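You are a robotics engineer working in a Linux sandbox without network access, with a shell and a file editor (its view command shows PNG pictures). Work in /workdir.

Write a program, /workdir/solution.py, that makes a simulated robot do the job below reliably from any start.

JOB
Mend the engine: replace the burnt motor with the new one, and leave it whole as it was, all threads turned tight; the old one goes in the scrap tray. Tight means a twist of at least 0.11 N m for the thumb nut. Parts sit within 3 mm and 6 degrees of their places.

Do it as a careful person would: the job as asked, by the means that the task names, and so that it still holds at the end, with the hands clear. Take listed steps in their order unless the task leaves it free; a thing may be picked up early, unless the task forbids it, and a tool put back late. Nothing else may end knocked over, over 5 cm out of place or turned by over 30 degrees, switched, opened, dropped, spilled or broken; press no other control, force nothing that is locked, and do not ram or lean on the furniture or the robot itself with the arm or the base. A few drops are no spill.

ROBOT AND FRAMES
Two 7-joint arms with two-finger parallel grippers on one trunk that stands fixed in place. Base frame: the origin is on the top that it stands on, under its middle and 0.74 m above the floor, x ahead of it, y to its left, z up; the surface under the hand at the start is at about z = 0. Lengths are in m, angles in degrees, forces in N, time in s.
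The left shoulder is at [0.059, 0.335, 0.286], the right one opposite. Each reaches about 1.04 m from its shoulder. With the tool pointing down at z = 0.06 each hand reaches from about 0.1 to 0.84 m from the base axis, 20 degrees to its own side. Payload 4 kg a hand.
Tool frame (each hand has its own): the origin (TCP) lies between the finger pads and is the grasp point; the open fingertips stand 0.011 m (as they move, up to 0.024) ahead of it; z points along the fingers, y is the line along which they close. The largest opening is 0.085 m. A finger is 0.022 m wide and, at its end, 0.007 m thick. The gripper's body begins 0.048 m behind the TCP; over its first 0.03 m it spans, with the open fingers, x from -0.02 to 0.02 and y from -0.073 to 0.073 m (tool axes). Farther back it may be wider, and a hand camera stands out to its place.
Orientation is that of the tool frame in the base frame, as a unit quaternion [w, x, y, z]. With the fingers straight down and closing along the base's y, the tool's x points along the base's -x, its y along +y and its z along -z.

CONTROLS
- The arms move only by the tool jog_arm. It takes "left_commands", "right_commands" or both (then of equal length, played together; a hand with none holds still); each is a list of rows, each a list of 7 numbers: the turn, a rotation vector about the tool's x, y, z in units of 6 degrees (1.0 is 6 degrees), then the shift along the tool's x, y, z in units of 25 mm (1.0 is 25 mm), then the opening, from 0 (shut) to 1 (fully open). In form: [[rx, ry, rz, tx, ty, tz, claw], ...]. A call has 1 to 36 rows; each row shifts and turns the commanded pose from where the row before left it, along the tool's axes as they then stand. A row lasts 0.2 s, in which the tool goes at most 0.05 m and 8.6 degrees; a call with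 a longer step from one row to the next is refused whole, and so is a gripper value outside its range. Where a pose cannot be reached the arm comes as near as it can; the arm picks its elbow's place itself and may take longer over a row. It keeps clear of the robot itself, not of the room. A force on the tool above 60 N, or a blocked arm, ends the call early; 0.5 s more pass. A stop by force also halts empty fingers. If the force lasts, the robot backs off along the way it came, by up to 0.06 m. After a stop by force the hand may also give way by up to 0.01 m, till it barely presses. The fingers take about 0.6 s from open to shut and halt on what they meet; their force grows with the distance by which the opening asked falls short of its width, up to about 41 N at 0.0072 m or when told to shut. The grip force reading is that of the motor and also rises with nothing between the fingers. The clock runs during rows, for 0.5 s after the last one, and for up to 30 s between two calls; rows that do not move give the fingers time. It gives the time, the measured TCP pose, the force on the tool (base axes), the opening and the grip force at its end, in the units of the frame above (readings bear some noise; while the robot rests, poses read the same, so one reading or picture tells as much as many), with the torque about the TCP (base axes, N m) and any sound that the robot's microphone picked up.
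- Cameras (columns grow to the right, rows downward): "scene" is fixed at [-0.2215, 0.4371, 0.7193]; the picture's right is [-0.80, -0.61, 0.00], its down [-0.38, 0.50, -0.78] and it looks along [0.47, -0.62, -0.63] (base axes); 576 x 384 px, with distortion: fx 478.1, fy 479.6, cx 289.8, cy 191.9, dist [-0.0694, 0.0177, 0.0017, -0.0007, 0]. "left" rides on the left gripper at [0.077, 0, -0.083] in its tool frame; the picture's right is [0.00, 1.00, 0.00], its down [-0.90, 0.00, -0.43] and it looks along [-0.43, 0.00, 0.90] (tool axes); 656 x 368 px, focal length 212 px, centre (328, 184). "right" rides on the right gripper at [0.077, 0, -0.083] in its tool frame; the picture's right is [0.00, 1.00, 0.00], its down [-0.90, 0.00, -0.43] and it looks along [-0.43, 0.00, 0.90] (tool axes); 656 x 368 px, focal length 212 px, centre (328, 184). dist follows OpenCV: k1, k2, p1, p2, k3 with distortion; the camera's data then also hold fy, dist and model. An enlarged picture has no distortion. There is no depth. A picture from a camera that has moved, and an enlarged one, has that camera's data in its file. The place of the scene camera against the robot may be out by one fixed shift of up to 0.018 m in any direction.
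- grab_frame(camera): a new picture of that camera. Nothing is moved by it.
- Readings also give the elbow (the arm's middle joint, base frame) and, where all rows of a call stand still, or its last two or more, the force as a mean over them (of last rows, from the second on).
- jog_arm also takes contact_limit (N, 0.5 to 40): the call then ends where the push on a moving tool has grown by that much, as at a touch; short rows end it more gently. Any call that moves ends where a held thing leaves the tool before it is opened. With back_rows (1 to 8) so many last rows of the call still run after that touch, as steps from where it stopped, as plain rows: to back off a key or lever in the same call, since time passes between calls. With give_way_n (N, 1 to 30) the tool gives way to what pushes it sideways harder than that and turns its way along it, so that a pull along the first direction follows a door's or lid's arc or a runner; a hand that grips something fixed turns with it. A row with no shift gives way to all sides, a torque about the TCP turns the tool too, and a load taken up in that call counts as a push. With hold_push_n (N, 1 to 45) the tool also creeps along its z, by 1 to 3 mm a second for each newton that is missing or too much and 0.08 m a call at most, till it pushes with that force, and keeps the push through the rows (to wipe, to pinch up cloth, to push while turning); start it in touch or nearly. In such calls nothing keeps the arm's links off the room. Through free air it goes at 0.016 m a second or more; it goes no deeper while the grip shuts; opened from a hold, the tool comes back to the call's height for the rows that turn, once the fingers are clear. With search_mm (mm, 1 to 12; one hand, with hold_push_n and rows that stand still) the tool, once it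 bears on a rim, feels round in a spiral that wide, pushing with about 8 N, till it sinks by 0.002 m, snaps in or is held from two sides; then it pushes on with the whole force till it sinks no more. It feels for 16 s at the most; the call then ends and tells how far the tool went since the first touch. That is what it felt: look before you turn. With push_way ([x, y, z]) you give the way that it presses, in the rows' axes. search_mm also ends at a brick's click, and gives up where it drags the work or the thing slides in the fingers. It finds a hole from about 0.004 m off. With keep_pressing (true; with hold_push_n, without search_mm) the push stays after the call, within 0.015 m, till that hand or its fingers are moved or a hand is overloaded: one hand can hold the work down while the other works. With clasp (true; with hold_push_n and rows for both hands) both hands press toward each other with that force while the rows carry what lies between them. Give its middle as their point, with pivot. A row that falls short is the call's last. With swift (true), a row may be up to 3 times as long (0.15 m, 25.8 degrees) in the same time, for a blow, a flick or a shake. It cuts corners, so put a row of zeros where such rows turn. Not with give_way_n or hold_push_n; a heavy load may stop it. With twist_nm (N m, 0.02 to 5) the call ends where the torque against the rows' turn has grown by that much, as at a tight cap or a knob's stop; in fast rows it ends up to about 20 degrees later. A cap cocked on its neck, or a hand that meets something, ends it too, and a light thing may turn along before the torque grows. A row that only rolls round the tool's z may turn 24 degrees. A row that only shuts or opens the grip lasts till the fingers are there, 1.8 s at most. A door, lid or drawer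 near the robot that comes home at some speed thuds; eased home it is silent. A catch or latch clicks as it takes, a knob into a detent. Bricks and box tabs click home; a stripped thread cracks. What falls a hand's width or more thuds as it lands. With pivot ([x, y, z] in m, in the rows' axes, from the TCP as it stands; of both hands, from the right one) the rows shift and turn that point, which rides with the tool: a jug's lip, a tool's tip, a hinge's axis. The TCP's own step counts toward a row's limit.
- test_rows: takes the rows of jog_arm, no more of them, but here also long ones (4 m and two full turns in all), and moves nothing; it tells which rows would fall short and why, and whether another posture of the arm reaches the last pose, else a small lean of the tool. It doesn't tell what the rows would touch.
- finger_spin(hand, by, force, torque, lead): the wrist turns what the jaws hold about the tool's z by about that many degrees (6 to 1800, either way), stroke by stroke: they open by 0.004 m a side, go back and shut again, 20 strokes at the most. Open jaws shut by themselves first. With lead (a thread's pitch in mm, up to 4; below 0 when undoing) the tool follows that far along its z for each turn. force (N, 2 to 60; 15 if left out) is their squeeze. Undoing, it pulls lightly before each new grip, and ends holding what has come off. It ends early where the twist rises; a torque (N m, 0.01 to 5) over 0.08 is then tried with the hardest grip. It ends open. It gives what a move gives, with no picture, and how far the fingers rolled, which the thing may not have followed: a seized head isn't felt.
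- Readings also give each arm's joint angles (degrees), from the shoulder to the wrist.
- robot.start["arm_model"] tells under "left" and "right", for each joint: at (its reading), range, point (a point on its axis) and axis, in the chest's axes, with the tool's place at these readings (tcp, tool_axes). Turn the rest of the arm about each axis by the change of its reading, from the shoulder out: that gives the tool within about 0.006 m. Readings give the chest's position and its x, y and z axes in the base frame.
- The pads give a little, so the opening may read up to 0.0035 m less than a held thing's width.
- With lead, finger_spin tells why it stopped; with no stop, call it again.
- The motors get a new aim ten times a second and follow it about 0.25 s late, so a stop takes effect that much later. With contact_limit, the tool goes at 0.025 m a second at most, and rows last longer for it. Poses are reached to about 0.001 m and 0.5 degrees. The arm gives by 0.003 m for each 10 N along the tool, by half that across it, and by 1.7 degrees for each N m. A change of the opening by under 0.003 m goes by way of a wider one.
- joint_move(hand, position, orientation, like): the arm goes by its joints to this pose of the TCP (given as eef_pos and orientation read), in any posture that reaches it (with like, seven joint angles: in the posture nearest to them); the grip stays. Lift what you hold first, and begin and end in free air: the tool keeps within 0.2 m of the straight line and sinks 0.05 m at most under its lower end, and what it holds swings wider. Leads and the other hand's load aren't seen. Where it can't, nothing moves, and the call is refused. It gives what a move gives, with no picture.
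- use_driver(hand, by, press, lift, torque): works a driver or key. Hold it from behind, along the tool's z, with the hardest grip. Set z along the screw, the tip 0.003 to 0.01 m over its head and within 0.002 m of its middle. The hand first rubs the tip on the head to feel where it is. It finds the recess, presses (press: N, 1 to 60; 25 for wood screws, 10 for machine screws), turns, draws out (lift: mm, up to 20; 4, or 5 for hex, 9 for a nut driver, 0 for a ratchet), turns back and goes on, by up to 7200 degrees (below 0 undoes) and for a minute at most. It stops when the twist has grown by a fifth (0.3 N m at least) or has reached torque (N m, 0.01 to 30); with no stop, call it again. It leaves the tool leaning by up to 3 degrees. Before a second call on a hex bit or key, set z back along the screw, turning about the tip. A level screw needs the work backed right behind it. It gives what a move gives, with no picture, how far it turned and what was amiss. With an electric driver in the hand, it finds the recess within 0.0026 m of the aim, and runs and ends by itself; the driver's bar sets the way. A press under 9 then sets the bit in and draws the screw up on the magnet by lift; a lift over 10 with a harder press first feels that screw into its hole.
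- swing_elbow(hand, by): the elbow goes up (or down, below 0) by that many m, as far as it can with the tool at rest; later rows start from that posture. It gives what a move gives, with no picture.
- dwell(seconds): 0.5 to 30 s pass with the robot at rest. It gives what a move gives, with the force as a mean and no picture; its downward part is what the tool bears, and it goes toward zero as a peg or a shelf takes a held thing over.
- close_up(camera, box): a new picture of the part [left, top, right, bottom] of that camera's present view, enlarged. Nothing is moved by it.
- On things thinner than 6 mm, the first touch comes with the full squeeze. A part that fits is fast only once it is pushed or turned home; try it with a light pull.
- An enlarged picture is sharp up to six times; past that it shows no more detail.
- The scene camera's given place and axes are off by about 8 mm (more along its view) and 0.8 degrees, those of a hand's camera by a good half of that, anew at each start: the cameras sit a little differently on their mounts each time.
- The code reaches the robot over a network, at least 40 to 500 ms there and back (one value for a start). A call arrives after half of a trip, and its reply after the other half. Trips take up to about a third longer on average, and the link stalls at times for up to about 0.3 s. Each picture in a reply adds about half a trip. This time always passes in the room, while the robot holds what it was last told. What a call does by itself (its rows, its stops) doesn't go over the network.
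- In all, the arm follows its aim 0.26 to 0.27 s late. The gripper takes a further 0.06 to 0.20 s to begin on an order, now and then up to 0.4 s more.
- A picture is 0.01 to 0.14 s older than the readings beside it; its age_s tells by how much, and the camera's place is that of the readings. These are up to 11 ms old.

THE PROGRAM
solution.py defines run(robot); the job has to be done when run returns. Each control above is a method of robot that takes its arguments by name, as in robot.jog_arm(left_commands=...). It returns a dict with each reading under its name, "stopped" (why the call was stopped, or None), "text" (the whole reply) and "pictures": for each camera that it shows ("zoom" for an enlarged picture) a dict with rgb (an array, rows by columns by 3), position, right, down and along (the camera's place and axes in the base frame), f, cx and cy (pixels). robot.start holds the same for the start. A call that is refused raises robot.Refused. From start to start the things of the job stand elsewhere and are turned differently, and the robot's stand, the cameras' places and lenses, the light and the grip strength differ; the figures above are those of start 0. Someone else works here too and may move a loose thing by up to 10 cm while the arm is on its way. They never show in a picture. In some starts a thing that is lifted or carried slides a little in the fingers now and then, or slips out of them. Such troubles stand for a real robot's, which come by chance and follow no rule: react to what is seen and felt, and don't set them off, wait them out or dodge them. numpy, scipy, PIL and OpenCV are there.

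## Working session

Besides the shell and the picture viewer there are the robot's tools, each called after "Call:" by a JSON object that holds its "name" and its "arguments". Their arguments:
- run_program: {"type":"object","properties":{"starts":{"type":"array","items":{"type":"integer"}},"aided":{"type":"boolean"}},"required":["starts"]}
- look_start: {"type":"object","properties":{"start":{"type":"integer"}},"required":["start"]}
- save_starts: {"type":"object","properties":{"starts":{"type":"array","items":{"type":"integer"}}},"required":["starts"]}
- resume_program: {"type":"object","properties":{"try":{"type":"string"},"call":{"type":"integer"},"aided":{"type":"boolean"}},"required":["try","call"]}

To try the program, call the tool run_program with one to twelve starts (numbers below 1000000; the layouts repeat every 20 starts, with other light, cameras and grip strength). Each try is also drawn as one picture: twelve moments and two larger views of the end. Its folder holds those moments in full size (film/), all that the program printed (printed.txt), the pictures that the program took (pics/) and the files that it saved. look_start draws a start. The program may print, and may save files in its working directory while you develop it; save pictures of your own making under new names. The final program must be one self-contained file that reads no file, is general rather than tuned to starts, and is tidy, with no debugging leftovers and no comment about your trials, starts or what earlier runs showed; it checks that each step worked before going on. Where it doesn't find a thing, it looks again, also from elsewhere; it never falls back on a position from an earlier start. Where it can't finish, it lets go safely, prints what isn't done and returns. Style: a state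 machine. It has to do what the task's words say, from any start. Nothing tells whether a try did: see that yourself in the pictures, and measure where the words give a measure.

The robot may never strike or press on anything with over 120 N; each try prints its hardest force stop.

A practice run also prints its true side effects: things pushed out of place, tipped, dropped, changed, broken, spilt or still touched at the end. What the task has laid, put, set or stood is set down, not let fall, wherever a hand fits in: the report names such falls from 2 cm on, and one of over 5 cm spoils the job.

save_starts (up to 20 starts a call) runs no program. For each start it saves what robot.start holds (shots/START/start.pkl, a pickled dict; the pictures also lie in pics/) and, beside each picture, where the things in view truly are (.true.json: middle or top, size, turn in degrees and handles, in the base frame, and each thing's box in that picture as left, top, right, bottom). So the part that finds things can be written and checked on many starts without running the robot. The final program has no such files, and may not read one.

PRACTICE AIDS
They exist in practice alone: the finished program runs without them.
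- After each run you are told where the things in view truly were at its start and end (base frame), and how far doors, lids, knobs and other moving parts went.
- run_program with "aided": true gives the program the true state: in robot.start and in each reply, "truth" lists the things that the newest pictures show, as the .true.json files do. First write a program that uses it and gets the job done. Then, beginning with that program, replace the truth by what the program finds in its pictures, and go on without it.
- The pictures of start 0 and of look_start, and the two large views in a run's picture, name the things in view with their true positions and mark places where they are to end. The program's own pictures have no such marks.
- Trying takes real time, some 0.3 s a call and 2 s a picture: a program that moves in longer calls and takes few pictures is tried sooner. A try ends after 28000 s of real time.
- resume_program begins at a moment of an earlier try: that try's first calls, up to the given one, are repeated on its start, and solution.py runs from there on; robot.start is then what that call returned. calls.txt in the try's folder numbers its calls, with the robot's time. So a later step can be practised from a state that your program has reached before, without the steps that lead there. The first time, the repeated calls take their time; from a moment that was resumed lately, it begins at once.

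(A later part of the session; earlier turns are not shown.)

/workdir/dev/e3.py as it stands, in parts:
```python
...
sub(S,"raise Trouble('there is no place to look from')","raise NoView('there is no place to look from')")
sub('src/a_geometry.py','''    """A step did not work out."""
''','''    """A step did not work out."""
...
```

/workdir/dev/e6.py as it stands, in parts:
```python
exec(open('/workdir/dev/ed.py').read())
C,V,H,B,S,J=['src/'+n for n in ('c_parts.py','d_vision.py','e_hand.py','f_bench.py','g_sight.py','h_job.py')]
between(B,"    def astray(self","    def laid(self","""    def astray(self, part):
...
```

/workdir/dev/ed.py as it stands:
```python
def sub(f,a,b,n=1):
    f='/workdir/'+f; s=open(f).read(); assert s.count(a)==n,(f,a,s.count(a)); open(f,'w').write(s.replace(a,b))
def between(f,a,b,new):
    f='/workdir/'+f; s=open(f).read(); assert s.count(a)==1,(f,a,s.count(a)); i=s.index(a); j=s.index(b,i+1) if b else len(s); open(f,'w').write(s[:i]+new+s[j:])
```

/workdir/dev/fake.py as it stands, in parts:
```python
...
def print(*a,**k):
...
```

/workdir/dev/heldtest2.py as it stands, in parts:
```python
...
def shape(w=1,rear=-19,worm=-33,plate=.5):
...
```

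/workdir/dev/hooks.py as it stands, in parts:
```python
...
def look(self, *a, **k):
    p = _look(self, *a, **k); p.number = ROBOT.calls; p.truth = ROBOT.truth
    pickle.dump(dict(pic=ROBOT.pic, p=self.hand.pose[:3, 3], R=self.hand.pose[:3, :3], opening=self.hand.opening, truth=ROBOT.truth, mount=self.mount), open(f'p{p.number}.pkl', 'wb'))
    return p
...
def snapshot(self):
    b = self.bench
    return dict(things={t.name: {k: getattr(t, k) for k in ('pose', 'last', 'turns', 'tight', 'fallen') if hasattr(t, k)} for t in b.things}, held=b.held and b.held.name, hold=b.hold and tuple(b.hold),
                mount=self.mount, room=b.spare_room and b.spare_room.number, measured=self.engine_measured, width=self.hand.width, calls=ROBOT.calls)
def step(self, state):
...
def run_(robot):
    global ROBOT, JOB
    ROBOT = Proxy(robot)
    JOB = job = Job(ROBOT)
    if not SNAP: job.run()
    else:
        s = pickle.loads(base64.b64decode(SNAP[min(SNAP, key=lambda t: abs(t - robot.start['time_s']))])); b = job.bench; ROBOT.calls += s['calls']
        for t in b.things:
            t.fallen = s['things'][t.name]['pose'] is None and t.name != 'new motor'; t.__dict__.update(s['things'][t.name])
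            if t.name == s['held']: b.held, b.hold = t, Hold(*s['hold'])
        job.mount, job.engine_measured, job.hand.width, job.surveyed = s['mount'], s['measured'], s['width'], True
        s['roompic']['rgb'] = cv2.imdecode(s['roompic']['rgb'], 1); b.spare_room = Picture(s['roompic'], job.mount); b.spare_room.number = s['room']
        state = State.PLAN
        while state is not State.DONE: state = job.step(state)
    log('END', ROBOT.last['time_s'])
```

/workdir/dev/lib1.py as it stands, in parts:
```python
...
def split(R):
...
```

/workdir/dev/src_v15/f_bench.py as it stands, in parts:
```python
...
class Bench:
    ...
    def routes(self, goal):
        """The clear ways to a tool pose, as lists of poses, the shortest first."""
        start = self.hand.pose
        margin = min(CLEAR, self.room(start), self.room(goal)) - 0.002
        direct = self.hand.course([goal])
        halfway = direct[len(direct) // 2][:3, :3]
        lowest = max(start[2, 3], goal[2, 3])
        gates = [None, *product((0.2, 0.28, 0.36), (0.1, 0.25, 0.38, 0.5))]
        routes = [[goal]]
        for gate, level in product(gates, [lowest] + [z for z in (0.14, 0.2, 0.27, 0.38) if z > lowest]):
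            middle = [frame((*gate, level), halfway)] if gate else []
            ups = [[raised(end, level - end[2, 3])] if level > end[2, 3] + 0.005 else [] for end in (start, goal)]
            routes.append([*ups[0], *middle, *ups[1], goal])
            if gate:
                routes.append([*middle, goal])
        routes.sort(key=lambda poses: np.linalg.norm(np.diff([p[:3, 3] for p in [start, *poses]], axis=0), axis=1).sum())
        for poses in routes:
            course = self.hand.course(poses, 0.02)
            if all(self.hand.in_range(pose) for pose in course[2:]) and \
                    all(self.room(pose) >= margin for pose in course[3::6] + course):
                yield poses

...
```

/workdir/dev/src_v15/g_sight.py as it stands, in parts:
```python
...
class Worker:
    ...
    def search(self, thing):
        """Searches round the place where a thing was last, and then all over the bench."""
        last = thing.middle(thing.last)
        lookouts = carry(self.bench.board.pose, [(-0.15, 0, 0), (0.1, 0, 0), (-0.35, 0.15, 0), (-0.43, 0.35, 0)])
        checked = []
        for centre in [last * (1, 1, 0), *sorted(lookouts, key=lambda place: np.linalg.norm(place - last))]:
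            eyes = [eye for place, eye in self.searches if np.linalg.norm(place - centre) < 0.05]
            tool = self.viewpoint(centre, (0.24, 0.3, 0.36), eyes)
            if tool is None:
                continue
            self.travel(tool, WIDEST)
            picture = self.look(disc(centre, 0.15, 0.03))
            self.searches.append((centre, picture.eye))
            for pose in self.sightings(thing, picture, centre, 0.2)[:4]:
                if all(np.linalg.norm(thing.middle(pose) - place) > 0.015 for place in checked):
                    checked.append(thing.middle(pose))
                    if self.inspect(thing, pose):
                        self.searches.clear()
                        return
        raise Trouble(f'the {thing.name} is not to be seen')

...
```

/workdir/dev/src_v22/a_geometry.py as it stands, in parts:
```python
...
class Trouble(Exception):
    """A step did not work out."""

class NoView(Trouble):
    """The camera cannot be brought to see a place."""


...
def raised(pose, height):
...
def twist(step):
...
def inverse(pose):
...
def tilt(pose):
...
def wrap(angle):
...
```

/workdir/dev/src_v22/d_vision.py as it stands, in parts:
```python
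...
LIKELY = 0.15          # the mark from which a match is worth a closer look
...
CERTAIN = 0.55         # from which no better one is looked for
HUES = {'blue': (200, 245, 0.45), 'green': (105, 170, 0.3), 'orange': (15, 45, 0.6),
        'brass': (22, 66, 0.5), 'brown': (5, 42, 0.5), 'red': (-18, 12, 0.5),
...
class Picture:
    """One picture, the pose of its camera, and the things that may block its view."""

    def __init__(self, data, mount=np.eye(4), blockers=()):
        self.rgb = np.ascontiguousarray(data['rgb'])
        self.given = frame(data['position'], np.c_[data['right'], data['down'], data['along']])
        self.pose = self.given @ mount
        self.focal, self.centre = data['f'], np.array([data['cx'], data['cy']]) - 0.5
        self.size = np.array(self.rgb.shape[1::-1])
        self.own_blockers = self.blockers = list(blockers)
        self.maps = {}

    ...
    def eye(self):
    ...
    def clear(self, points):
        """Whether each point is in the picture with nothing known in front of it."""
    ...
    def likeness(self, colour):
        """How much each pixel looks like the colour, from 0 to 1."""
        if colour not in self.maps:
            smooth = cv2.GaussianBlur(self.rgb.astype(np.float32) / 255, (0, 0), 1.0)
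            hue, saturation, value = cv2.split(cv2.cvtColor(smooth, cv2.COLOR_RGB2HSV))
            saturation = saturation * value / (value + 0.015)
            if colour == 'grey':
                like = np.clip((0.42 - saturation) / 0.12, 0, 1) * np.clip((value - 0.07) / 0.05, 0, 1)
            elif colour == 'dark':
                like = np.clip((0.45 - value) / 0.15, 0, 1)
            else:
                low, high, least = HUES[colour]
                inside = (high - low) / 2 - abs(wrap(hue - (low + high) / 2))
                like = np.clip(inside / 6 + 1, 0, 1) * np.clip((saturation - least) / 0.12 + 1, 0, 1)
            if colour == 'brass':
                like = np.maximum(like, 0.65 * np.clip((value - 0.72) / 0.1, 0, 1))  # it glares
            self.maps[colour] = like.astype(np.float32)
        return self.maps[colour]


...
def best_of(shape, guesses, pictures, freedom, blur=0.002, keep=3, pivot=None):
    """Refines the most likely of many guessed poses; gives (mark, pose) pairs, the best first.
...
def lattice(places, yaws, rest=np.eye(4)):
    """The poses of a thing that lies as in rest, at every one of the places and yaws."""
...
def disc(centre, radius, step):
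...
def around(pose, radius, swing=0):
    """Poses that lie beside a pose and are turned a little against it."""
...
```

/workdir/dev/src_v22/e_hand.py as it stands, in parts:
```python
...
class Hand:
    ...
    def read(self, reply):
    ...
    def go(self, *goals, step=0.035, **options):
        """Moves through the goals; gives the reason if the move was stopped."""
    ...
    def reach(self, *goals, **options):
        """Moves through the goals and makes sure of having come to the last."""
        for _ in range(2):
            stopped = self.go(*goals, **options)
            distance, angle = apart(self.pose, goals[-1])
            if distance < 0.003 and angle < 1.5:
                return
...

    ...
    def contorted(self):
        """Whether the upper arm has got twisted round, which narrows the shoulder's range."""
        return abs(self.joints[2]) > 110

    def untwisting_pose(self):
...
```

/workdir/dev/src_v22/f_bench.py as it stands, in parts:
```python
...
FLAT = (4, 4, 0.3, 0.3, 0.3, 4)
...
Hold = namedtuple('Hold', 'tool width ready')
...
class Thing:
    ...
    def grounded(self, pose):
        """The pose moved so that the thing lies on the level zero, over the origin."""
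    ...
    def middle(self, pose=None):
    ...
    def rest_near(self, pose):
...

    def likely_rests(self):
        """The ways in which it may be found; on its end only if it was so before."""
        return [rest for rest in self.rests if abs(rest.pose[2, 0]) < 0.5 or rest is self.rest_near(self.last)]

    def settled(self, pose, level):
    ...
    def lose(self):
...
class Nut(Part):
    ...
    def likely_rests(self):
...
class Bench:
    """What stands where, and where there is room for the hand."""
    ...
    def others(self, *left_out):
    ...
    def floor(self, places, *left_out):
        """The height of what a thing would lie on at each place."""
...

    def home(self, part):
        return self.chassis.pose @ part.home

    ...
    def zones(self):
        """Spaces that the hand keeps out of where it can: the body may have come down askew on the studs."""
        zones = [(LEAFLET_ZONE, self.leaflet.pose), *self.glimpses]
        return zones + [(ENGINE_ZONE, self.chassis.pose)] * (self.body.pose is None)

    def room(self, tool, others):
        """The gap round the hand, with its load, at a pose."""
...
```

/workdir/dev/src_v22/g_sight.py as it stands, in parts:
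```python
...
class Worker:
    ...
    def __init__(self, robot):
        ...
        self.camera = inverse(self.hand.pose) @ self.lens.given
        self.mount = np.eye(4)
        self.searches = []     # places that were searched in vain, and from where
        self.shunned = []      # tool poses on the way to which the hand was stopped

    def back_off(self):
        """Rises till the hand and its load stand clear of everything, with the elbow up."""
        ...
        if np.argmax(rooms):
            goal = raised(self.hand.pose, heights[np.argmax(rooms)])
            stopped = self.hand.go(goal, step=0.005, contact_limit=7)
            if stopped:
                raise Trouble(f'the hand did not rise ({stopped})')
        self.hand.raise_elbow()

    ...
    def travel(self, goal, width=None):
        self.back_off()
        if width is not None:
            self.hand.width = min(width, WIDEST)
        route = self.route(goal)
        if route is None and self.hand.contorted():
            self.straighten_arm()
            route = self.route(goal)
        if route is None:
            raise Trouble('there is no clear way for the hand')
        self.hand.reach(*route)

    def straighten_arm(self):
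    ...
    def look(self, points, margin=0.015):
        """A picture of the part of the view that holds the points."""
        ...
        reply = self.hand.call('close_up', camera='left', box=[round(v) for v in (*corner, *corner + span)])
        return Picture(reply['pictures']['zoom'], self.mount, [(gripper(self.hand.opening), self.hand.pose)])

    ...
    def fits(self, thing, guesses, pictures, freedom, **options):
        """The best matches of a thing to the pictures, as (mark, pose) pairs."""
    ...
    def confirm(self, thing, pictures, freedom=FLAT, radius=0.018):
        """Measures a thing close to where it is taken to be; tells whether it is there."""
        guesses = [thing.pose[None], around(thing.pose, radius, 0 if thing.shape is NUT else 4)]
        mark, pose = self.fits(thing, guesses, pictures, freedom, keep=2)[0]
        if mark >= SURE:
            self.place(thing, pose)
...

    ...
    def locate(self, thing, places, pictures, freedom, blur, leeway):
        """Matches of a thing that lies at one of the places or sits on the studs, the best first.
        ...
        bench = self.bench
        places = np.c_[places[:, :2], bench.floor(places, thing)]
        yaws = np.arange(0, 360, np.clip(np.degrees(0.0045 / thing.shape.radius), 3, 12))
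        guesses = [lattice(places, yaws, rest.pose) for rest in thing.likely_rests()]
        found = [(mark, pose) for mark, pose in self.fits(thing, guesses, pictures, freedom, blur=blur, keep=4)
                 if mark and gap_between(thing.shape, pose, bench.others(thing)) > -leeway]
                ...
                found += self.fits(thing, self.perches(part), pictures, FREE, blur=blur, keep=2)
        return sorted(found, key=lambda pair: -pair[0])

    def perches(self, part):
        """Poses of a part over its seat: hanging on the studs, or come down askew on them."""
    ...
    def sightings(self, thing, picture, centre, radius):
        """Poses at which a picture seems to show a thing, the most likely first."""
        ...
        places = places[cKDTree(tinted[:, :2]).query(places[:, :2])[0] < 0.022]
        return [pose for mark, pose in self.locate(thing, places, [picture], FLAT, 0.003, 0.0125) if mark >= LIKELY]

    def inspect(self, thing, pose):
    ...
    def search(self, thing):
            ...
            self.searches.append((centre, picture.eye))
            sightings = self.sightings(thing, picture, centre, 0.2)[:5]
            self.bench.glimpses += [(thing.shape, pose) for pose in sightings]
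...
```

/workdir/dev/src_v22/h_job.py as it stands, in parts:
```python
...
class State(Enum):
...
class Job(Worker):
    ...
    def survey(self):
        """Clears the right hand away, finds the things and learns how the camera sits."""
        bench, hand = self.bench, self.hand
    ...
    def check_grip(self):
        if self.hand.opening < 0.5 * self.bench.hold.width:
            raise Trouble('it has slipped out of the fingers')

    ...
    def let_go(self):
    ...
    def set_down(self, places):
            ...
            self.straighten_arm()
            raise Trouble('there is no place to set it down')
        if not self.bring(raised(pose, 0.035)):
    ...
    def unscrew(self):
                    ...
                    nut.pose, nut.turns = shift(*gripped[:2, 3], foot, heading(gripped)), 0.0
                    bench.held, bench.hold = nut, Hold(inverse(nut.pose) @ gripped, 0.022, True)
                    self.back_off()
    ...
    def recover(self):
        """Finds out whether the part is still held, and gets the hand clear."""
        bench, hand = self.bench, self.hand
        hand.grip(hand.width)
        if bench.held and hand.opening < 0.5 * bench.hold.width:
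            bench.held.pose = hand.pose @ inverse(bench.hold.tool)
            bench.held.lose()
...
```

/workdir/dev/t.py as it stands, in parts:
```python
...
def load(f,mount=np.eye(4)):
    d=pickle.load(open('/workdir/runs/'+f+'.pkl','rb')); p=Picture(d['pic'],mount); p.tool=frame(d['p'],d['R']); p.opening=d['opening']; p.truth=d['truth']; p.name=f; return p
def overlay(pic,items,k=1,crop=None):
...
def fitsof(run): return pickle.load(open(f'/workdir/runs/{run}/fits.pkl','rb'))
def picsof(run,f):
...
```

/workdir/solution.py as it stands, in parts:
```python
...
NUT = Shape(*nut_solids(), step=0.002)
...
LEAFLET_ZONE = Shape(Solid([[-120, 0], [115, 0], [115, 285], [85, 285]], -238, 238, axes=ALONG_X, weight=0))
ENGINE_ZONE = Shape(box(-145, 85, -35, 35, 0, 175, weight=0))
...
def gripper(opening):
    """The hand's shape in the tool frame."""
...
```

Call:
{"name": "save_starts", "arguments": {"starts": [280,281,282,283,284,285,286,287,288,289,290,291,292,293,294,295,296,297,54,61]}}

```text
shots/280: start.pkl, pics/000_scene.true.json, pics/000_right.true.json, pics/000_left.true.json
shots/281: start.pkl, pics/000_scene.true.json, pics/000_right.true.json, pics/000_left.true.json
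shots/282: start.pkl, pics/000_scene.true.json, pics/000_right.true.json, pics/000_left.true.json
shots/283: start.pkl, pics/000_scene.true.json, pics/000_right.true.json, pics/000_left.true.json
shots/284: start.pkl, pics/000_scene.true.json, pics/000_right.true.json, pics/000_left.true.json
shots/285: start.pkl, pics/000_scene.true.json, pics/000_right.true.json, pics/000_left.true.json
shots/286: start.pkl, pics/000_scene.true.json, pics/000_right.true.json, pics/000_left.true.json
shots/287: start.pkl, pics/000_scene.true.json, pics/000_right.true.json, pics/000_left.true.json
shots/288: start.pkl, pics/000_scene.true.json, pics/000_right.true.json, pics/000_left.true.json
shots/289: start.pkl, pics/000_scene.true.json, pics/000_right.true.json, pics/000_left.true.json
shots/290: start.pkl, pics/000_scene.true.json, pics/000_right.true.json, pics/000_left.true.json
shots/291: start.pkl, pics/000_scene.true.json, pics/000_right.true.json, pics/000_left.true.json
shots/292: start.pkl, pics/000_scene.true.json, pics/000_right.true.json, pics/000_left.true.json
shots/293: start.pkl, pics/000_scene.true.json, pics/000_right.true.json, pics/000_left.true.json
shots/294: start.pkl, pics/000_scene.true.json, pics/000_right.true.json, pics/000_left.true.json
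shots/295: start.pkl, pics/000_scene.true.json, pics/000_right.true.json, pics/000_left.true.json
shots/296: start.pkl, pics/000_scene.true.json, pics/000_right.true.json, pics/000_left.true.json
shots/297: start.pkl, pics/000_scene.true.json, pics/000_right.true.json, pics/000_left.true.json
shots/54: start.pkl, pics/000_scene.true.json, pics/000_right.true.json, pics/000_left.true.json
shots/61: start.pkl, pics/000_scene.true.json, pics/000_right.true.json, pics/000_left.true.json
```

```bash
cd /workdir && diff -rq src dev/src_v22; cat > dev/x.py <<'EOF'
exec(open('/workdir/dev/t.py').read())
import os
S={int(d):pickle.load(open(f'/workdir/shots/{d}/start.pkl','rb'))['pictures']['left']['rgb'] for d in os.listdir('/workdir/shots')}
rows=[]
for n,im in S.items():
    ref=np.median([np.percentile(S[k].reshape(-1,3),50,axis=0) for k in S if k%20==n%20],0)
    g=np.percentile(im.reshape(-1,3),50,axis=0)/ref
    f=im.astype(np.float32); gr=f.mean(2)
    noise=np.median(abs(gr-cv2.blur(gr,(3,3))))/np.median(gr)*100
    def sharp(x):
        x=x.astype(np.float32).mean(2); return np.percentile(abs(cv2.Sobel(x,cv2.CV_32F,1,0)),99)/np.percentile(abs(cv2.Sobel(cv2.GaussianBlur(x,(0,0),2),cv2.CV_32F,1,0)),99)
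    rows.append((n,g.mean(),g[0]/g[2],g[1]/np.sqrt(g[0]*g[2]),noise,sharp(im),np.percentile(im,99),(im.max(2)>250).mean()))
rows=np.array(rows)
for k,name in enumerate(('gain','R/B','G','noise','sharp','white','clip'),1):
    o=rows[np.argsort(rows[:,k])]
    print(name,'med',np.median(rows[:,k]).round(2),'| low',' '.join(f'{int(r[0])}:{r[k]:.2f}' for r in o[:7]),'| high',' '.join(f'{int(r[0])}:{r[k]:.2f}' for r in o[-7:]))
EOF
python3 dev/x.py
```

```text
gain med 1.0 | low 54:0.38 290:0.71 248:0.73 277:0.76 262:0.77 293:0.79 241:0.80 | high 213:1.18 3:1.20 14:1.22 227:1.22 287:1.28 245:1.31 61:1.33
R/B med 1.02 | low 267:0.74 11:0.78 287:0.79 61:0.80 227:0.82 222:0.82 201:0.83 | high 2:1.18 259:1.20 54:1.20 269:1.21 294:1.23 217:1.32 214:1.34
G med 1.0 | low 284:0.94 282:0.95 16:0.95 203:0.95 226:0.96 1:0.96 295:0.96 | high 212:1.03 8:1.03 247:1.04 259:1.04 217:1.04 248:1.04 232:1.05
noise med 0.53 | low 245:0.36 232:0.37 268:0.39 208:0.40 292:0.41 288:0.41 6:0.41 | high 19:0.71 241:0.73 203:0.74 234:0.74 15:0.76 293:0.85 54:1.26
sharp med 2.28 | low 212:1.74 6:1.76 268:1.79 244:1.81 277:1.82 219:1.83 246:1.83 | high 281:2.79 2:2.80 233:2.81 247:2.82 15:2.86 293:2.92 289:2.96
white med 250.5 | low 54:102.00 219:206.00 223:207.00 240:212.00 293:213.00 248:214.00 267:215.00 | high 214:255.00 4:255.00 250:255.00 228:255.00 224:255.00 61:255.00 247:255.00
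clip med 0.02 | low 219:0.00 248:0.00 277:0.00 54:0.00 261:0.00 255:0.00 5:0.00 | high 227:0.17 250:0.18 6:0.19 61:0.20 245:0.21 287:0.21 208:0.23
```

```bash
cd /workdir && cat > dev/x.py <<'EOF'
exec(open('/workdir/dev/ed.py').read())
V,H,B,G,J=['src/'+f for f in ('d_vision.py','e_hand.py','f_bench.py','g_sight.py','h_job.py')]
# exposure
sub(V,"""    def __init__(self, data, mount=np.eye(4), blockers=()):
        self.rgb = np.ascontiguousarray(data['rgb'])
""","""    def __init__(self, data, mount=np.eye(4), blockers=(), gain=1.0):
        self.rgb = np.clip(data['rgb'] * np.asarray(gain, float), 0, 255).astype(np.uint8, order='C')
""")
sub(V,"""                low, high, least = HUES[colour]
                inside = (high - low) / 2 - abs(wrap(hue - (low + high) / 2))
                like = np.clip(inside / 6 + 1, 0, 1) * np.clip((saturation - least) / 0.12 + 1, 0, 1)
""","""                # Overexposure shifts the hue, and pales it once a second channel is at its limit.
                second, first = cv2.split(np.clip((np.sort(smooth)[..., 1:] - 0.92) / 0.06, 0, 1))
                low, high, least = HUES[colour]
                inside = (high - low) / 2 + 16 * first - abs(wrap(hue - (low + high) / 2))
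                rich = saturation - least * (1 - 0.35 * second)
                like = np.clip(inside / 6 + 1, 0, 1) * np.clip(rich / 0.12 + 1, 0, 1)
""")
sub(G,"""        self.mount = np.eye(4)
""","""        self.mount, self.gain = np.eye(4), 1.0
""")
sub(G,"""self.mount, [(gripper(self.hand.opening), self.hand.pose)])""","""self.mount, [(gripper(self.hand.opening), self.hand.pose)], self.gain)""")
sub(J,"""        self.mount = np.eye(4)
        overview = self.look(disc((0.3, 0, 0), 0.3, 0.1))
        engine""","""        self.mount, self.gain, table = np.eye(4), 1.0, disc((0.3, 0, 0), 0.3, 0.1)
        self.gain = np.clip(WHITE / (np.percentile(self.look(table).rgb, 99, (0, 1)) + 1), 1, 6)
        overview = self.look(table)
        engine""")
sub(V,"""HUES = {""","""WHITE = 225            # the level to which the brightest things in a dim view are raised
HUES = {""")
sub(J,"learns how the camera sits.","learns how the camera sits and sees.")
# guesses
sub(B,"""    def likely_rests(self):
        \"\"\"The ways in which it may be found; on its end only if it was so before.\"\"\"
        return [rest for rest in self.rests if abs(rest.pose[2, 0]) < 0.5 or rest is self.rest_near(self.last)]
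""","""    def guesses_at(self, places):
        \"\"\"The poses in which it may be found at the places; on its end only if it was so before.\"\"\"
        yaws = np.arange(0, 360, np.clip(np.degrees(0.0045 / self.shape.radius), 3, 12))
        return [lattice(places, yaws, rest.pose) for rest in self.rests
                if abs(rest.pose[2, 0]) < 0.5 or rest is self.rest_near(self.last)]

    def guesses_near(self, radius):
        return [around(self.pose, radius, 4)]
""")
sub(B,"""    def likely_rests(self):
        return [*self.rests[:2], self.rests[-1]]
""","""    def guesses_at(self, places):
        return [lattice(places, range(0, 360, step), self.grounded(twist([0, 0, 0, lean, 0, 0])))
                for lean, step in ((0, 360), (50, 15), (90, 12), (180, 360))]

    def guesses_near(self, radius):
        \"\"\"A loose nut looks much the same from either side, so both are tried.\"\"\"
        overturned = self.pose @ twist([0, 0, 0.016, 180, 0, 0])
        return [around(self.pose, radius)] + [around(overturned, radius)] * (not self.turns)
""")
sub(B,"""    def home(self, part):""","""    def vacant(self, places, thing):
        \"\"\"Whether each place is clear of the known things that look just like a thing.\"\"\"
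        twins = [thing.middle(pose) for shape, pose in self.others(thing) if shape is thing.shape]
        return np.all([np.ones(len(places), bool),
                       *(np.linalg.norm((places - twin)[:, :2], axis=1) > 0.015 for twin in twins)], 0)

    def home(self, part):""")
sub(G,"""        guesses = [thing.pose[None], around(thing.pose, radius, 0 if thing.shape is NUT else 4)]
        mark, pose = self.fits(thing, guesses, pictures, freedom, keep=2)[0]
""","""        mark, pose = self.fits(thing, [thing.pose[None], *thing.guesses_near(radius)], pictures, freedom, keep=2)[0]
""")
sub(G,"""        places = np.c_[places[:, :2], bench.floor(places, thing)]
        yaws = np.arange(0, 360, np.clip(np.degrees(0.0045 / thing.shape.radius), 3, 12))
        guesses = [lattice(places, yaws, rest.pose) for rest in thing.likely_rests()]
""","""        guesses = thing.guesses_at(np.c_[places[:, :2], bench.floor(places, thing)][bench.vacant(places, thing)])
""")
sub(G,"""        return sorted(found, key=lambda pair: -pair[0])

    def perches""","""        return sorted(((mark, pose) for mark, pose in found if mark and bench.vacant(thing.middle(pose)[None], thing)),
                      key=lambda pair: -pair[0])

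    def perches""")
sub(G,"""        return [pose for mark, pose in self.locate(thing, places, [picture], FLAT, 0.003, 0.0125) if mark >= LIKELY]
""","""        poses = []
        for mark, pose in self.locate(thing, places, [picture], FLAT, 0.003, 0.0125):
            if mark >= LIKELY and all(np.linalg.norm(thing.middle(pose) - thing.middle(seen)) > 0.01 for seen in poses):
                poses.append(pose)
        return poses
""")
sub(G,"""self.sightings(thing, picture, centre, 0.2)[:5]""","""self.sightings(thing, picture, centre, 0.2)[:4]""")
# stuck
sub(G,"""            goal = raised(self.hand.pose, heights[np.argmax(rooms)])
            stopped = self.hand.go(goal, step=0.005, contact_limit=7)
            if stopped:
                raise Trouble(f'the hand did not rise ({stopped})')
""","""            start = self.hand.pose
            stopped = self.hand.go(raised(start, heights[np.argmax(rooms)]), step=0.005, contact_limit=7)
            if stopped and self.bench.held and not self.slipped():
                self.hand.go(start, step=0.005, contact_limit=7)
                raise Stuck('it does not lift')
            if stopped:
                raise Trouble(f'the hand did not rise ({stopped})')
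""")
sub(G,"""    def back_off(self):""","""    def slipped(self):
        return self.hand.opening < 0.5 * self.bench.hold.width

    def back_off(self):""")
sub('src/a_geometry.py',"""class NoView(""","""class Stuck(Trouble):
    \"\"\"What the fingers hold is caught on something.\"\"\"


class NoView(""")
sub(J,"""        if self.hand.opening < 0.5 * self.bench.hold.width:
""","""        if self.slipped():
""")
sub(J,"""        if bench.held and hand.opening < 0.5 * bench.hold.width:
""","""        if bench.held and self.slipped():
""")
sub(J,"""        self.back_off()
        return State.PLAN

    def give_up""","""        try:
            self.back_off()
        except Stuck:
            part = bench.held
            self.let_go()
            part.lose()
            raise
        self.straighten_arm()
        return State.PLAN

    def give_up""")
sub(J,"""Finds out whether the part is still held, and gets the hand clear.""","""Finds out whether the part is still held, lets go of it if it is caught, and gets the hand clear.""")
sub(J,"""            self.straighten_arm()
            raise Trouble('there is no place to set it down')""","""            raise Trouble('there is no place to set it down')""")
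sub(J,"""Hold(inverse(nut.pose) @ gripped, 0.022, True)""","""Hold(inverse(nut.pose) @ gripped, 0.022, False)""")
# posture
sub(H,"""        \"\"\"Whether the upper arm has got twisted round, which narrows the shoulder's range.\"\"\"
        return abs(self.joints[2]) > 110
""","""        \"\"\"Whether the shoulder, the upper arm or the forearm has got twisted round, which narrows the reach.\"\"\"
        return any(np.abs(self.joints[:5:2]) > (150, 110, 110))
""")
sub(H,"        for _ in range(2):\n            stopped = self.go(*goals, **options)","        for _ in range(3):\n            stopped = self.go(*goals, **options)")
sub(B,"""        zones = [(LEAFLET_ZONE, self.leaflet.pose), *self.glimpses]
        return zones + [(ENGINE_ZONE, self.chassis.pose)] * (self.body.pose is None)
""","""        zones = [(LEAFLET_ZONE, self.leaflet.pose), *self.glimpses]
        zones += [(ENGINE_ZONE, self.chassis.pose)] * (self.body.pose is None)
        return [(shape, pose) for shape, pose in zones if pose is not None]
""")
EOF
python3 dev/x.py && python3 dev/build.py && python3 -m pyflakes solution.py 2>&1 | head; cat dev/build.py; cat dev/tidy.txt; cat dev/refit.py; cat dev/drops.py; cat dev/fake.py
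```

```text
python3.13: No module named pyflakes
import sys,glob,pickle,base64,cv2
src=''.join(open(f).read() for f in sorted(glob.glob('/workdir/src/*.py')))
a=sys.argv[1:]
if a and a[0]=='dev':
    src+=open('/workdir/dev/hooks.py').read()
    for x in a[1:]:
        if x.endswith('.pkl'):
            s=pickle.load(open(x,'rb')); d=x.rsplit('/',1)[0]; st=d.split('_')[-1]
            f=[g for g in [f"{d}/p{s['room']}.pkl"]+sorted(glob.glob(f"/workdir/runs/*_{st}/p{s['room']}.pkl")) if glob.glob(g)][0]
            pic=dict(pickle.load(open(f,'rb'))['pic']); pic['rgb']=cv2.imencode('.jpg',pic['rgb'],[cv2.IMWRITE_JPEG_QUALITY,92])[1]; s['roompic']=pic
            import re; T=[float(t) for n,t in re.findall(r'#(\d+) (?:t )?([\d.]+)',open(d+'/log.txt').read()) if int(n)<=s['calls']][-1]
            src+=f"SNAP=dict(SNAP or {{}}); SNAP[{T}]={base64.b64encode(pickle.dumps(s))!r}\n"; print(d,'resume at',s['calls'],T)
        elif x.endswith('.py'): src+=open(x).read()
        else: src+=f'STOP=lambda job,state:{x}\n'
compile(src,'solution.py','exec'); open('/workdir/solution.py','w').write(src)
state is State.PLAN and not job.bench.held and not job.bench.burnt.fallen and all(p.pose is not None and not job.bench.astray(p) for p in job.bench.stack[1:])
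# re-runs all saved sightings/inspections with the present code
exec(open('/workdir/dev/t.py').read())
exec(''.join(open(f).read() for f in sorted(glob.glob('/workdir/src/[e-g]_*.py'))))
h=open('/workdir/dev/hooks.py').read(); exec(h[h.index('NAMES ='):h.index('class Proxy')])
for run in sum((sorted(glob.glob('/workdir/runs/'+a)) for a in sys.argv[2:]),[]):
  run=run.split('/')[-1]; out=[]; done=set()
  for f in fitsof(run):
    if f['who'] not in ('sightings','inspect','locate') or sys.argv[1] not in f['name']+'*' or (f['name'],f['pics'][-1]) in done: continue
    done.add((f['name'],f['pics'][-1]))
    W=Worker.__new__(Worker); W.bench=b=Bench(None)
    for t in b.things: t.pose=f['poses'][t.name]
    th=next(t for t in b.things if t.name==f['name']); th.last=f["found"][0][1] if th.name=="body" and f["found"][0][1] is not None else np.eye(4); P=picsof(run,f); name,c=NAMES[th.name]
    if f['found'][0][1] is None: continue
    T=[t for t in P[-1].truth if t['name']==name]
    if not T: continue
    old=f['found'][0][1]; tr=min(T,key=lambda t:np.linalg.norm(carry(old,c)-t['centre']))
    if len(P)==1: r=[(match(th.shape,p,P),p) for p in W.sightings(th,P[0],np.array(tr['centre'])*(1,1,0),0.12)]
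    else: r=W.locate(th,disc(th.middle(old),0.015,0.003),P,FREE,0.002,0.008)
    e=lambda p:round(1000*np.linalg.norm(carry(p,c)-tr['centre']),1)
    lim=12 if len(P)==1 else 3
    if not r or e(r[0][1])>lim or e(old)>lim: out.append(f"{th.name[:5]}{f['pics']} old {f['found'][0][0]:.2f}/{e(old)} new "+' '.join(f'{m:.2f}/{e(p)}' for m,p in r[:2])+f" tt{tr['tilt']}")
  print(run,len(done),*out,sep='\n   ',flush=True)
DROPS = Counter(); RNG = None; CHANCE = 0.011
def STAGE(s, a):
    """practice only: opens the fingers in the middle of a carry"""
    global RNG
    if RNG is None: RNG = np.random.default_rng(int(abs(sum(s.start['left_joint angles'])) * 1000) + int(s.start['pictures']['scene']['rgb'].sum()) % 1000)
    part, rows = JOB.bench.held, a.get('left_commands')
    if not part or not rows or len(rows) < 3 or 'hold_push_n' in a or DROPS[part.name] >= 2 or sum(DROPS.values()) >= 7: return None
    if RNG.random() > (0.25 if 'contact_limit' not in a and len(rows) > 8 else 0.05): return None
    DROPS[part.name] += 1; k = RNG.integers(len(rows) - 1); wide = min(1, (JOB.hand.opening + 0.012) / WIDEST)
    new = [r[:6] + [wide if i >= k else r[6]] for i, r in enumerate(rows[:k + 5])]
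    s.r.jog_arm(left_commands=new); s.calls += 1
    d = dict(s.r.jog_arm(left_commands=[[0] * 7])); d['stopped'] = 'staged: the held thing left the tool'
    T = JOB.hand.pose
    for r in rows[:k + 1]: T = T @ frame(np.array(r[3:6]) * 0.025, turn(np.array(r[:3]) * 6))
    log('!! STAGED DROP', part.name, 'near', (T[:3, 3] * 1000).round())
    return d
import glob,json,pickle,sys,time,traceback
exec(''.join(open(f).read() for f in sorted(glob.glob('/workdir/src/*.py'))))
np.set_printoptions(precision=3,suppress=True,linewidth=200)
CAM=frame((0.077,0,-0.083),np.c_[(0,1,0),unit(np.array([-0.9026,0,-0.4304])),unit(np.array([-0.4304,0,0.9026]))])
class Fake:
    class Refused(Exception): pass
    def __init__(s,n,motor=None):
        st=pickle.load(open(f'/workdir/shots/{n}/start.pkl','rb')); s.start=st
        T={}
        for f in glob.glob(f'/workdir/shots/{n}/pics/*.true.json'):
            for t in json.load(open(f))['things']: T[t['name']]=t
        s.h={k:Hand(s,k) for k in ('left','right')}; s.t=0; s.open=0.085; s.held=None; s.hits=set(); s.pics=0
        b=s.b=Bench(s.h['left']); y0=0 if n in (5,7,15) else -0.05 if n in (2,4,6,8,9,11,12) else 0.05
        E=shift(0.18,y0-0.031,0,-90); b.chassis.pose=b.board.pose=b.wall.pose=E; b.tray.pose=E@shift(.149,0,.009)
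        for p in (b.burnt,*b.stack[1:]): p.pose=b.home(p)
        t=T['engine leaflet']; b.leaflet.pose=shift(*t['centre'][:2],0,t['yaw'])
        x,y,yaw,ti=motor or MOT[n]; c=np.array([[x,y,0.]])
        rest=b.motor.rests[1 if ti==90 else 3 if ti==180 else 0].pose
        b.motor.pose=shift(x,y,b.floor(c)[0],yaw)@rest
        if 5<ti<40:
            o=[shift(x,y,0,yaw)@b.motor.grounded(twist([0,0,0,*v])) for v in ((ti,0,0),(-ti,0,0),(0,ti,0),(0,-ti,0))]
            b.motor.pose=max(o,key=lambda p:gap_between(NEW_MOTOR,p,[(SERVICE_BOARD,E)]))
    def reply(s,stopped=None,**k):
        d=dict(stopped=stopped,time_s=s.t,text='every row is in reach rose to the torque',**k)
        for side,h in s.h.items():
            x,y,z,w=Rotation.from_matrix(h.pose[:3,:3]).as_quat()
            d.update({side+'_eef_pos':h.pose[:3,3].copy(),side+'_orientation':[w,x,y,z],side+'_opening':s.open if side=='left' else .085,side+'_elbow':h.shoulder+(0,0,.4),side+'_joint angles':[0]*6+[h.sign*(h.bearing(h.pose)-h.yaw)]})
        return d
    def joint_move(s,**k): return s.reply()
    def test_rows(s,**k): return s.reply()
    def finger_spin(s,**k): s.open=0.03; s.held=None; s.t+=10; return s.reply()
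    def pic(s,box):
        P=s.h['left'].pose@CAM; k=656/(box[2]-box[0]); s.pics+=1
        return dict(rgb=np.full((368,656,3),128,np.uint8),position=P[:3,3],right=P[:3,0],down=P[:3,1],along=P[:3,2],f=211.5*k,cx=(328-box[0])*k,cy=(184-box[1])*k)
    def grab_frame(s,camera): return s.reply(pictures={'left':s.pic([0,0,656,368])})
    def close_up(s,camera,box):
        assert box[0]>=0 and box[1]>=0 and box[2]<=656 and box[3]<=368,box
        return s.reply(pictures={'zoom':s.pic(box)})
    def fingers(s,w):
        h=s.h['left']; b=s.b
        if s.held and w>s.open+0.001:
            p=s.held; s.held=None
            if not b.on_engine(p):
                p.pose=b.laid(p,p.pose)
                if 60<tilt(p.pose)<85: p.pose=shift(*(p.middle()[:2]+p.pose[2,0]*p.pose[:2,0]*0.2),0,heading(p.pose))@p.rests[0].pose
        if s.held: return
        if w<s.open:
            for p in (*b.stack[::-1],b.burnt):
                if np.linalg.norm(p.middle()-h.pose[:3,3])>0.08: continue
                g=np.stack(np.meshgrid(np.linspace(-.011,.011,9),np.arange(-.042,.0421,.0005),np.linspace(-.01,fingertip(s.open)+0.001,12)),-1).reshape(-1,3)
                g=g[abs(g[:,1])<s.open/2+.001]; g=g[p.shape.gap(p.pose,carry(h.pose,g))<=1e-5]
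                if len(g) and np.ptp(g[:,1])>max(w,0.003): s.open=np.ptp(g[:,1]); s.held=p; s.inh=inverse(h.pose)@p.pose; return
        s.open=w
    def jog_arm(s,contact_limit=None,twist_nm=None,hold_push_n=None,search_mm=None,**k):
        (key,rows),=k.items(); side=key.split('_')[0]; h=s.h[side]; b=s.b; s.t+=0.8
        assert 1<=len(rows)<=36
        if side=='left' and s.held and DROP and s.held.name.startswith(DROP[0]) and not contact_limit and not twist_nm and len(rows)>3 and np.abs(rows)[:,3:5].max()>.1 and not getattr(s,'dropped',0):
            p=s.held; s.held=None; s.dropped=1; s.open=0; _,x,y,yaw,rot=DROP
            q=b.board.pose@shift(x,y,0,yaw)@p.grounded(twist([0,0,0,*rot])); p.pose=raised(q,b.floor(p.middle(q)[None],p)[0]); print('   dropped gap',round(gap_between(p.shape,raised(p.pose,.002),b.others(p)),4)); TRACE.append('DROP'); return s.reply('left the tool')
        if hold_push_n==6:
            p=min((b.burnt,*b.stack),key=lambda p:np.linalg.norm(p.middle()-h.pose[:3,3])); d=h.pose[:3,:3]@np.sum(rows,0)[3:6]*.025
            p.pose=b.laid(p,shift(*d)@p.pose); h.pose=shift(*d)@h.pose; return s.reply()
        if contact_limit==4 and not s.held and s.open<0.002: h.pose=raised(h.pose,np.sum(rows,0)[5]*-.025+.008); return s.reply('contact')
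        for r in rows:
            r=np.array(r); step=np.r_[r[3:6]*.025,r[:3]*6]; roll=np.allclose(step[3:5],0) and np.allclose(step[:2],0)
            assert np.linalg.norm(step[:3])<=0.05 and np.linalg.norm(step[3:])<=(24 if roll else 8.6),r
            if side=='left': s.fingers(r[6]*.085)
            s.t+=max(0.2,np.linalg.norm(step[:3])/0.025 if contact_limit else 0)
            new=h.pose@twist(step); p=s.held if side=='left' else None
            if p in b.nuts and b.on_engine(p) and p.pose[2,3]<0.1125:
                if abs(step[5])>5:
                    p.turns=max(p.turns+step[5]/360,0)
                    if p.turns>6.1 and twist_nm: p.turns=6.1; return s.reply('twist')
                    h.pose=new; h.yaw=stance(new,h.yaw)[3]; p.pose=p.pose.copy(); p.pose[2,3]=0.106+(6.1-p.turns)*PITCH; s.inh=inverse(new)@p.pose; continue
                if p.turns>0:
                    if contact_limit: return s.reply('contact')
                    p=None
            stop=None
            if p:
                q=new@s.inh
                if b.on_engine(p) and np.linalg.norm((b.home(p)-q)[:2,3])<0.003: low=p.home[2,3]+(0.0049 if p in b.nuts else 0)-q[2,3]
                else: low=b.floor(p.middle(q)[None],p)[0]-p.shape.lowest(q)
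                if low>0.0002 and new[2,3]<h.pose[2,3] and contact_limit: new=raised(new,low); stop='contact'
                p.pose=new@s.inh
                if not b.on_engine(p) and gap_between(p.shape,p.pose,b.others(p))<-0.002: s.hits.add(('load',p.name))
            h.pose=new; h.yaw=stance(new,h.yaw)[3]
            if side=='left':
                if b.hand_room(new,s.open,b.others(s.held))<-0.002: s.hits.add(('hand',JOB.part and JOB.part.name))
                if abs(h.yaw-h.bearing(new))>190 or not 0.243<np.linalg.norm(h.to_wrist(new))<0.73: s.hits.add(('range',JOB.part and JOB.part.name))
            if stop: return s.reply(stop)
        return s.reply()
MOT={0:(.271,.145,155,15),1:(.289,.201,94,90),2:(.287,.147,74,90),3:(.275,.119,138,14),4:(.114,.183,-136,0),5:(.192,.224,-173,0),6:(.138,.149,-74,0),7:(.247,.286,-49,0),8:(.092,.116,61,19),9:(.245,.168,82,0),10:(.303,.145,76,0),11:(.282,.128,90,90),12:(.297,-.012,-126,0),13:(.267,.09,154,18),14:(.103,.188,-40,0),15:(.123,.187,18,0),16:(.314,.027,-87,0),17:(.07,.022,81,90),18:(.05,.1,-132,0),19:(.147,.247,109,0)}
def best_of(shape,guesses,pictures,freedom,blur=0,keep=0,pivot=None):
    if shape in (ENGINE,NUT_PAIR): return [(0.8,R.b.chassis.pose)]
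    G=[g for g in guesses if len(g)]
    if not G: return []
    G=np.vstack(G)[:,:3,3]; c=[t for t in R.b.things if t.shape is shape]
    t=min(c,key=lambda t:np.linalg.norm(G-t.pose[:3,3],axis=1).min())
    if shape is NUT and tilt(t.pose)<5:
        g=[g for g in guesses if len(g)][0][0]
        return [(0.8 if np.linalg.norm(G-t.pose[:3,3],axis=1).min()<0.02 else 0.1,t.pose@shift(yaw=heading(g)-heading(t.pose)))]
    vis=np.mean([p.clear(carry(t.pose,shape.points)).mean() for p in pictures])
    if vis<0.15 and VERB: print('   poor view',t.name,round(vis,2))
    return [(0.8 if np.linalg.norm(G-t.pose[:3,3],axis=1).min()<0.02 else 0.1,t.pose)]
def locate(self,thing,places,pictures,*a):
    t=next(t for t in R.b.things if t.name==thing.name); return [(0.8,t.pose)]
Worker.locate=locate
def refine(shape,pose,*a,**k): return pose
Picture.likeness=lambda s,c:np.ones((368,656),np.float32)
def sightings(self,thing,picture,centre,radius):
    t=next(t for t in R.b.things if t.name==thing.name); picture.blockers=picture.own_blockers+self.bench.others(thing)
    return [t.pose] if np.linalg.norm(t.middle()-centre)<radius and picture.clear(t.middle()[None])[0] else []
Worker.sightings=sightings
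print0=print
def print(*a,**k):
    if 'mended' not in str(a[0]): print0(*a,**k)
_step=Job.step
def step(self,state):
    t=time.time(); t0=R.t; r=_step(self,state)
    if state is not State.PLAN:
        TRACE.append(state.name[:3]+':'+(self.part.name[:3] if self.part else ''))
        if VERB or time.time()-t>4: print(f'  {state.name} {self.part and self.part.name} -> {r.name} cpu {time.time()-t:.1f} robot {R.t-t0:.0f} hand',stance(self.hand.pose,self.hand.yaw),self.bench.held and (self.bench.hold.width,self.bench.hold.ready))
    return r
Job.step=step
VERB='-v' in sys.argv
if __name__=='__main__':
  for a in sys.argv[1:]:
    if a=='-v': continue
    v=eval(a); n,m=(v,None) if isinstance(v,int) else (v[0],v[1:]); DROP=None
    if m and isinstance(m[0],str): DROP,m=m,None
    R=Fake(n,m); JOB=Job(R); TRACE=[]; t=time.time()
    try: JOB.run()
    except Exception: traceback.print_exc()
    print(a,'robot',round(R.t),'cpu',round(time.time()-t),'pics',R.pics,'hits',R.hits,[p.name for p in R.b.stack if not R.b.at_home(p)],R.b.in_tray(R.b.burnt),' '.join(x for x in TRACE if (DROP[0][:3] if DROP else 'new') in x or x[:3] in('DRO','MAK')),flush=True)
```

```bash
cd /workdir && cat > dev/x.py <<'EOF'
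exec(open('/workdir/dev/ed.py').read())
K='dev/hooks.py'
sub(K,"truth=ROBOT.truth, mount=self.mount)","truth=ROBOT.truth, mount=self.mount, gain=self.gain)")
sub(K,"mount=self.mount, room=","mount=self.mount, gain=self.gain, room=")
sub(K,"b.spare_room = Picture(s['roompic'], job.mount)","job.gain = s.get('gain', 1.0); b.spare_room = Picture(s['roompic'], job.mount, (), job.gain)")
sub('dev/t.py',"p=Picture(d['pic'],mount);","p=Picture(d['pic'],mount,(),d.get('gain',(2.27,2.34,2.45) if '021_start54' in f else 1.0));")
EOF
python3 dev/x.py; cat > dev/x.py <<'EOF'
exec(open('/workdir/dev/t.py').read())
exec(''.join(open(f).read() for f in sorted(glob.glob('/workdir/src/[e-g]_*.py'))))
import os
nut=Bench(None).nuts[0]; nut.turns=0; rows=[]
for run in sorted(os.listdir('/workdir/runs')):
    if run[:3] not in ('014','015','016','017','018','019','021','022') or not os.path.exists(f'/workdir/runs/{run}/fits.pkl'): continue
    for f in fitsof(run):
        if f['who']!='confirm' or 'nut' not in f['name'] or f['prior'] is None or f['prior'][2,3]>0.06 or f['found'][0][0]<0.3: continue
        P=picsof(run,f); nut.pose=f['prior']; c=nut.middle()
        T=[t for t in (P[-1].truth or []) if t['name']=='thumb nut']
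        if not T: continue
        tr=min(T,key=lambda t:np.linalg.norm(c-t['centre']))
        a,b=[best_of(NUT,[g],P,FLAT,keep=2) for g in nut.guesses_near(0.018)]
        rows.append((a[0][0]-b[0][0],a[0][0],run,f['pics'],round(tilt(nut.pose)),tr['tilt']))
rows.sort(); print(len(rows))
for r in rows[:22]: print(round(r[0],2),round(r[1],2),*r[2:])
print(np.percentile([r[0] for r in rows],[25,50,75]))
EOF
python3 dev/x.py; python3 dev/colstat.py; python3 dev/colshow.py | sed 's/np.str_//' | grep "nut\|clamp\|board\|ballast\|tray\|burnt" | cut -c1-170
```

```text
207
-0.26 0.44 022_start55 [493] 0 180
-0.25 0.52 022_start55 [587] 0 180
-0.23 0.6 022_start55 [499] 0 180
-0.18 0.49 022_start55 [574] 0 180
-0.15 0.55 022_start55 [480] 90 90
-0.12 0.5 022_start55 [476] 90 90
-0.05 0.69 022_start61 [806] 0 0
-0.04 0.7 022_start61 [167] 0 0
-0.03 0.68 021_start43 [548] 0 0
-0.03 0.64 019_start21 [184] 0 0
-0.03 0.68 017_start5 [213] 90 90
-0.02 0.78 021_start43 [481] 0 0
-0.02 0.72 021_start43 [84] 0 0
-0.02 0.78 019_start28 [79] 0 0
-0.01 0.8 021_start57 [107] 0 0
-0.01 0.77 021_start43 [140] 0 0
-0.01 0.8 019_start38 [488] 0 0
-0.01 0.79 019_start28 [449] 0 0
-0.01 0.62 021_start41 [132] 0 0
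-0.0 0.81 021_start47 [716] 0 0
-0.0 0.8 014_start17 [1305] 0 0
-0.0 0.76 014_start4 [405] 0 0
[0.0377 0.0876 0.109 ]
('ballast block', ('grey')) 173 [0.9  0.98 1.   1.  ] [(0.66, '51/p252', [60, 52, 40]), (0.77, '51/p366', [74, 66, 52]), (0.95, '54/p194', [107, 111, 115])]
('burnt motor', ('brown')) 132 [0.74 0.85 0.97 1.  ] [(0.66, '54/p551', [58, 4, 1]), (0.74, '40/p245', [41, 28, 2]), (0.76, '47/p786', [63, 5, 1])]
('burnt motor', ('dark')) 132 [0.87 0.91 0.96 0.98] [(0.83, '117/p265', [51, 33, 21]), (0.87, '49/p507', [69, 47, 34]), (0.88, '48/p253', [69, 49, 31])]
('circuit board', ('green')) 177 [0.69 0.73 0.84 0.87] [(0.66, '117/p491', [138, 219, 147]), (0.67, '38/p455', [123, 195, 134]), (0.69, '57/p424', [93, 165, 107])]
('clamp', ('orange')) 177 [0.88 0.97 1.   1.  ] [(0.71, '61/p611', [47, 34, 12]), (0.82, '117/p397', [255, 215, 97]), (0.9, '77/p402', [220, 172, 78])]
('nut', ('brass')) 489 [0.54 0.59 0.65 0.71] [(0.4, '40/p846', [30, 46, 29]), (0.45, '40/p850', [20, 33, 21]), (0.49, '40/p841', [38, 43, 27])]
('scrap tray', ('red')) 136 [0.7  0.83 0.88 0.94] [(0.66, '42/p546', [201, 102, 95]), (0.67, '52/p517', [160, 78, 77]), (0.74, '49/p507', [197, 74, 68])]
('service board', ('wood')) 36 [0.62 0.69 0.73 0.75] [(0.59, '61/p4', [253, 219, 150]), (0.66, '97/p4', [160, 120, 77]), (0.7, '53/p5', [201, 170, 126])]
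```

```bash
cd /workdir && OMP_NUM_THREADS=1 timeout 560 python3 dev/refit.py nut '022_*' '021_*' '019_*' '014_*' '015_*' 2>&1 | grep -v " 0$" | cut -c1-150
```

```text
022_start117
022_start40
   2
   front[829] old 0.56/17.1 new 0.55/133.5 0.45/127.0 tt0
   front[833, 837] old 0.57/6.8 new 0.14/17.4 0.12/18.9 tt0
022_start44
022_start48
022_start49
022_start50
   2
022_start51
022_start53
   3
   front[82] old 0.55/20.6 new 0.50/20.3 0.40/23.2 tt74
   front[87, 92] old 0.20/34.9 new 0.24/37.9 0.20/38.0 tt74
   front[97, 101] old 0.53/6.7 new 0.21/19.6 0.14/18.6 tt0
022_start55
   6
   rear [447] old 0.89/16.4 new 0.86/88.8 tt0
   rear [451, 455] old 0.77/6.1 new 0.02/17.5 0.01/16.6 tt0
022_start61
022_start77
022_start97
021_start41
021_start42
021_start43
021_start45
021_start46
021_start47
021_start52
021_start54
021_start56
021_start57
021_start58
021_start59
019_start20
019_start21
019_start22
019_start24
019_start28
019_start29
019_start30
019_start31
019_start33
019_start35
019_start37
019_start38
014_start1
014_start13
014_start17
014_start4
014_start6
014_start8
015_start0
015_start10
   2
015_start11
   2
015_start12
   2
015_start13
015_start16
   4
015_start18
015_start2
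015_start3
   2
015_start5
   2
015_start7
015_start9
```

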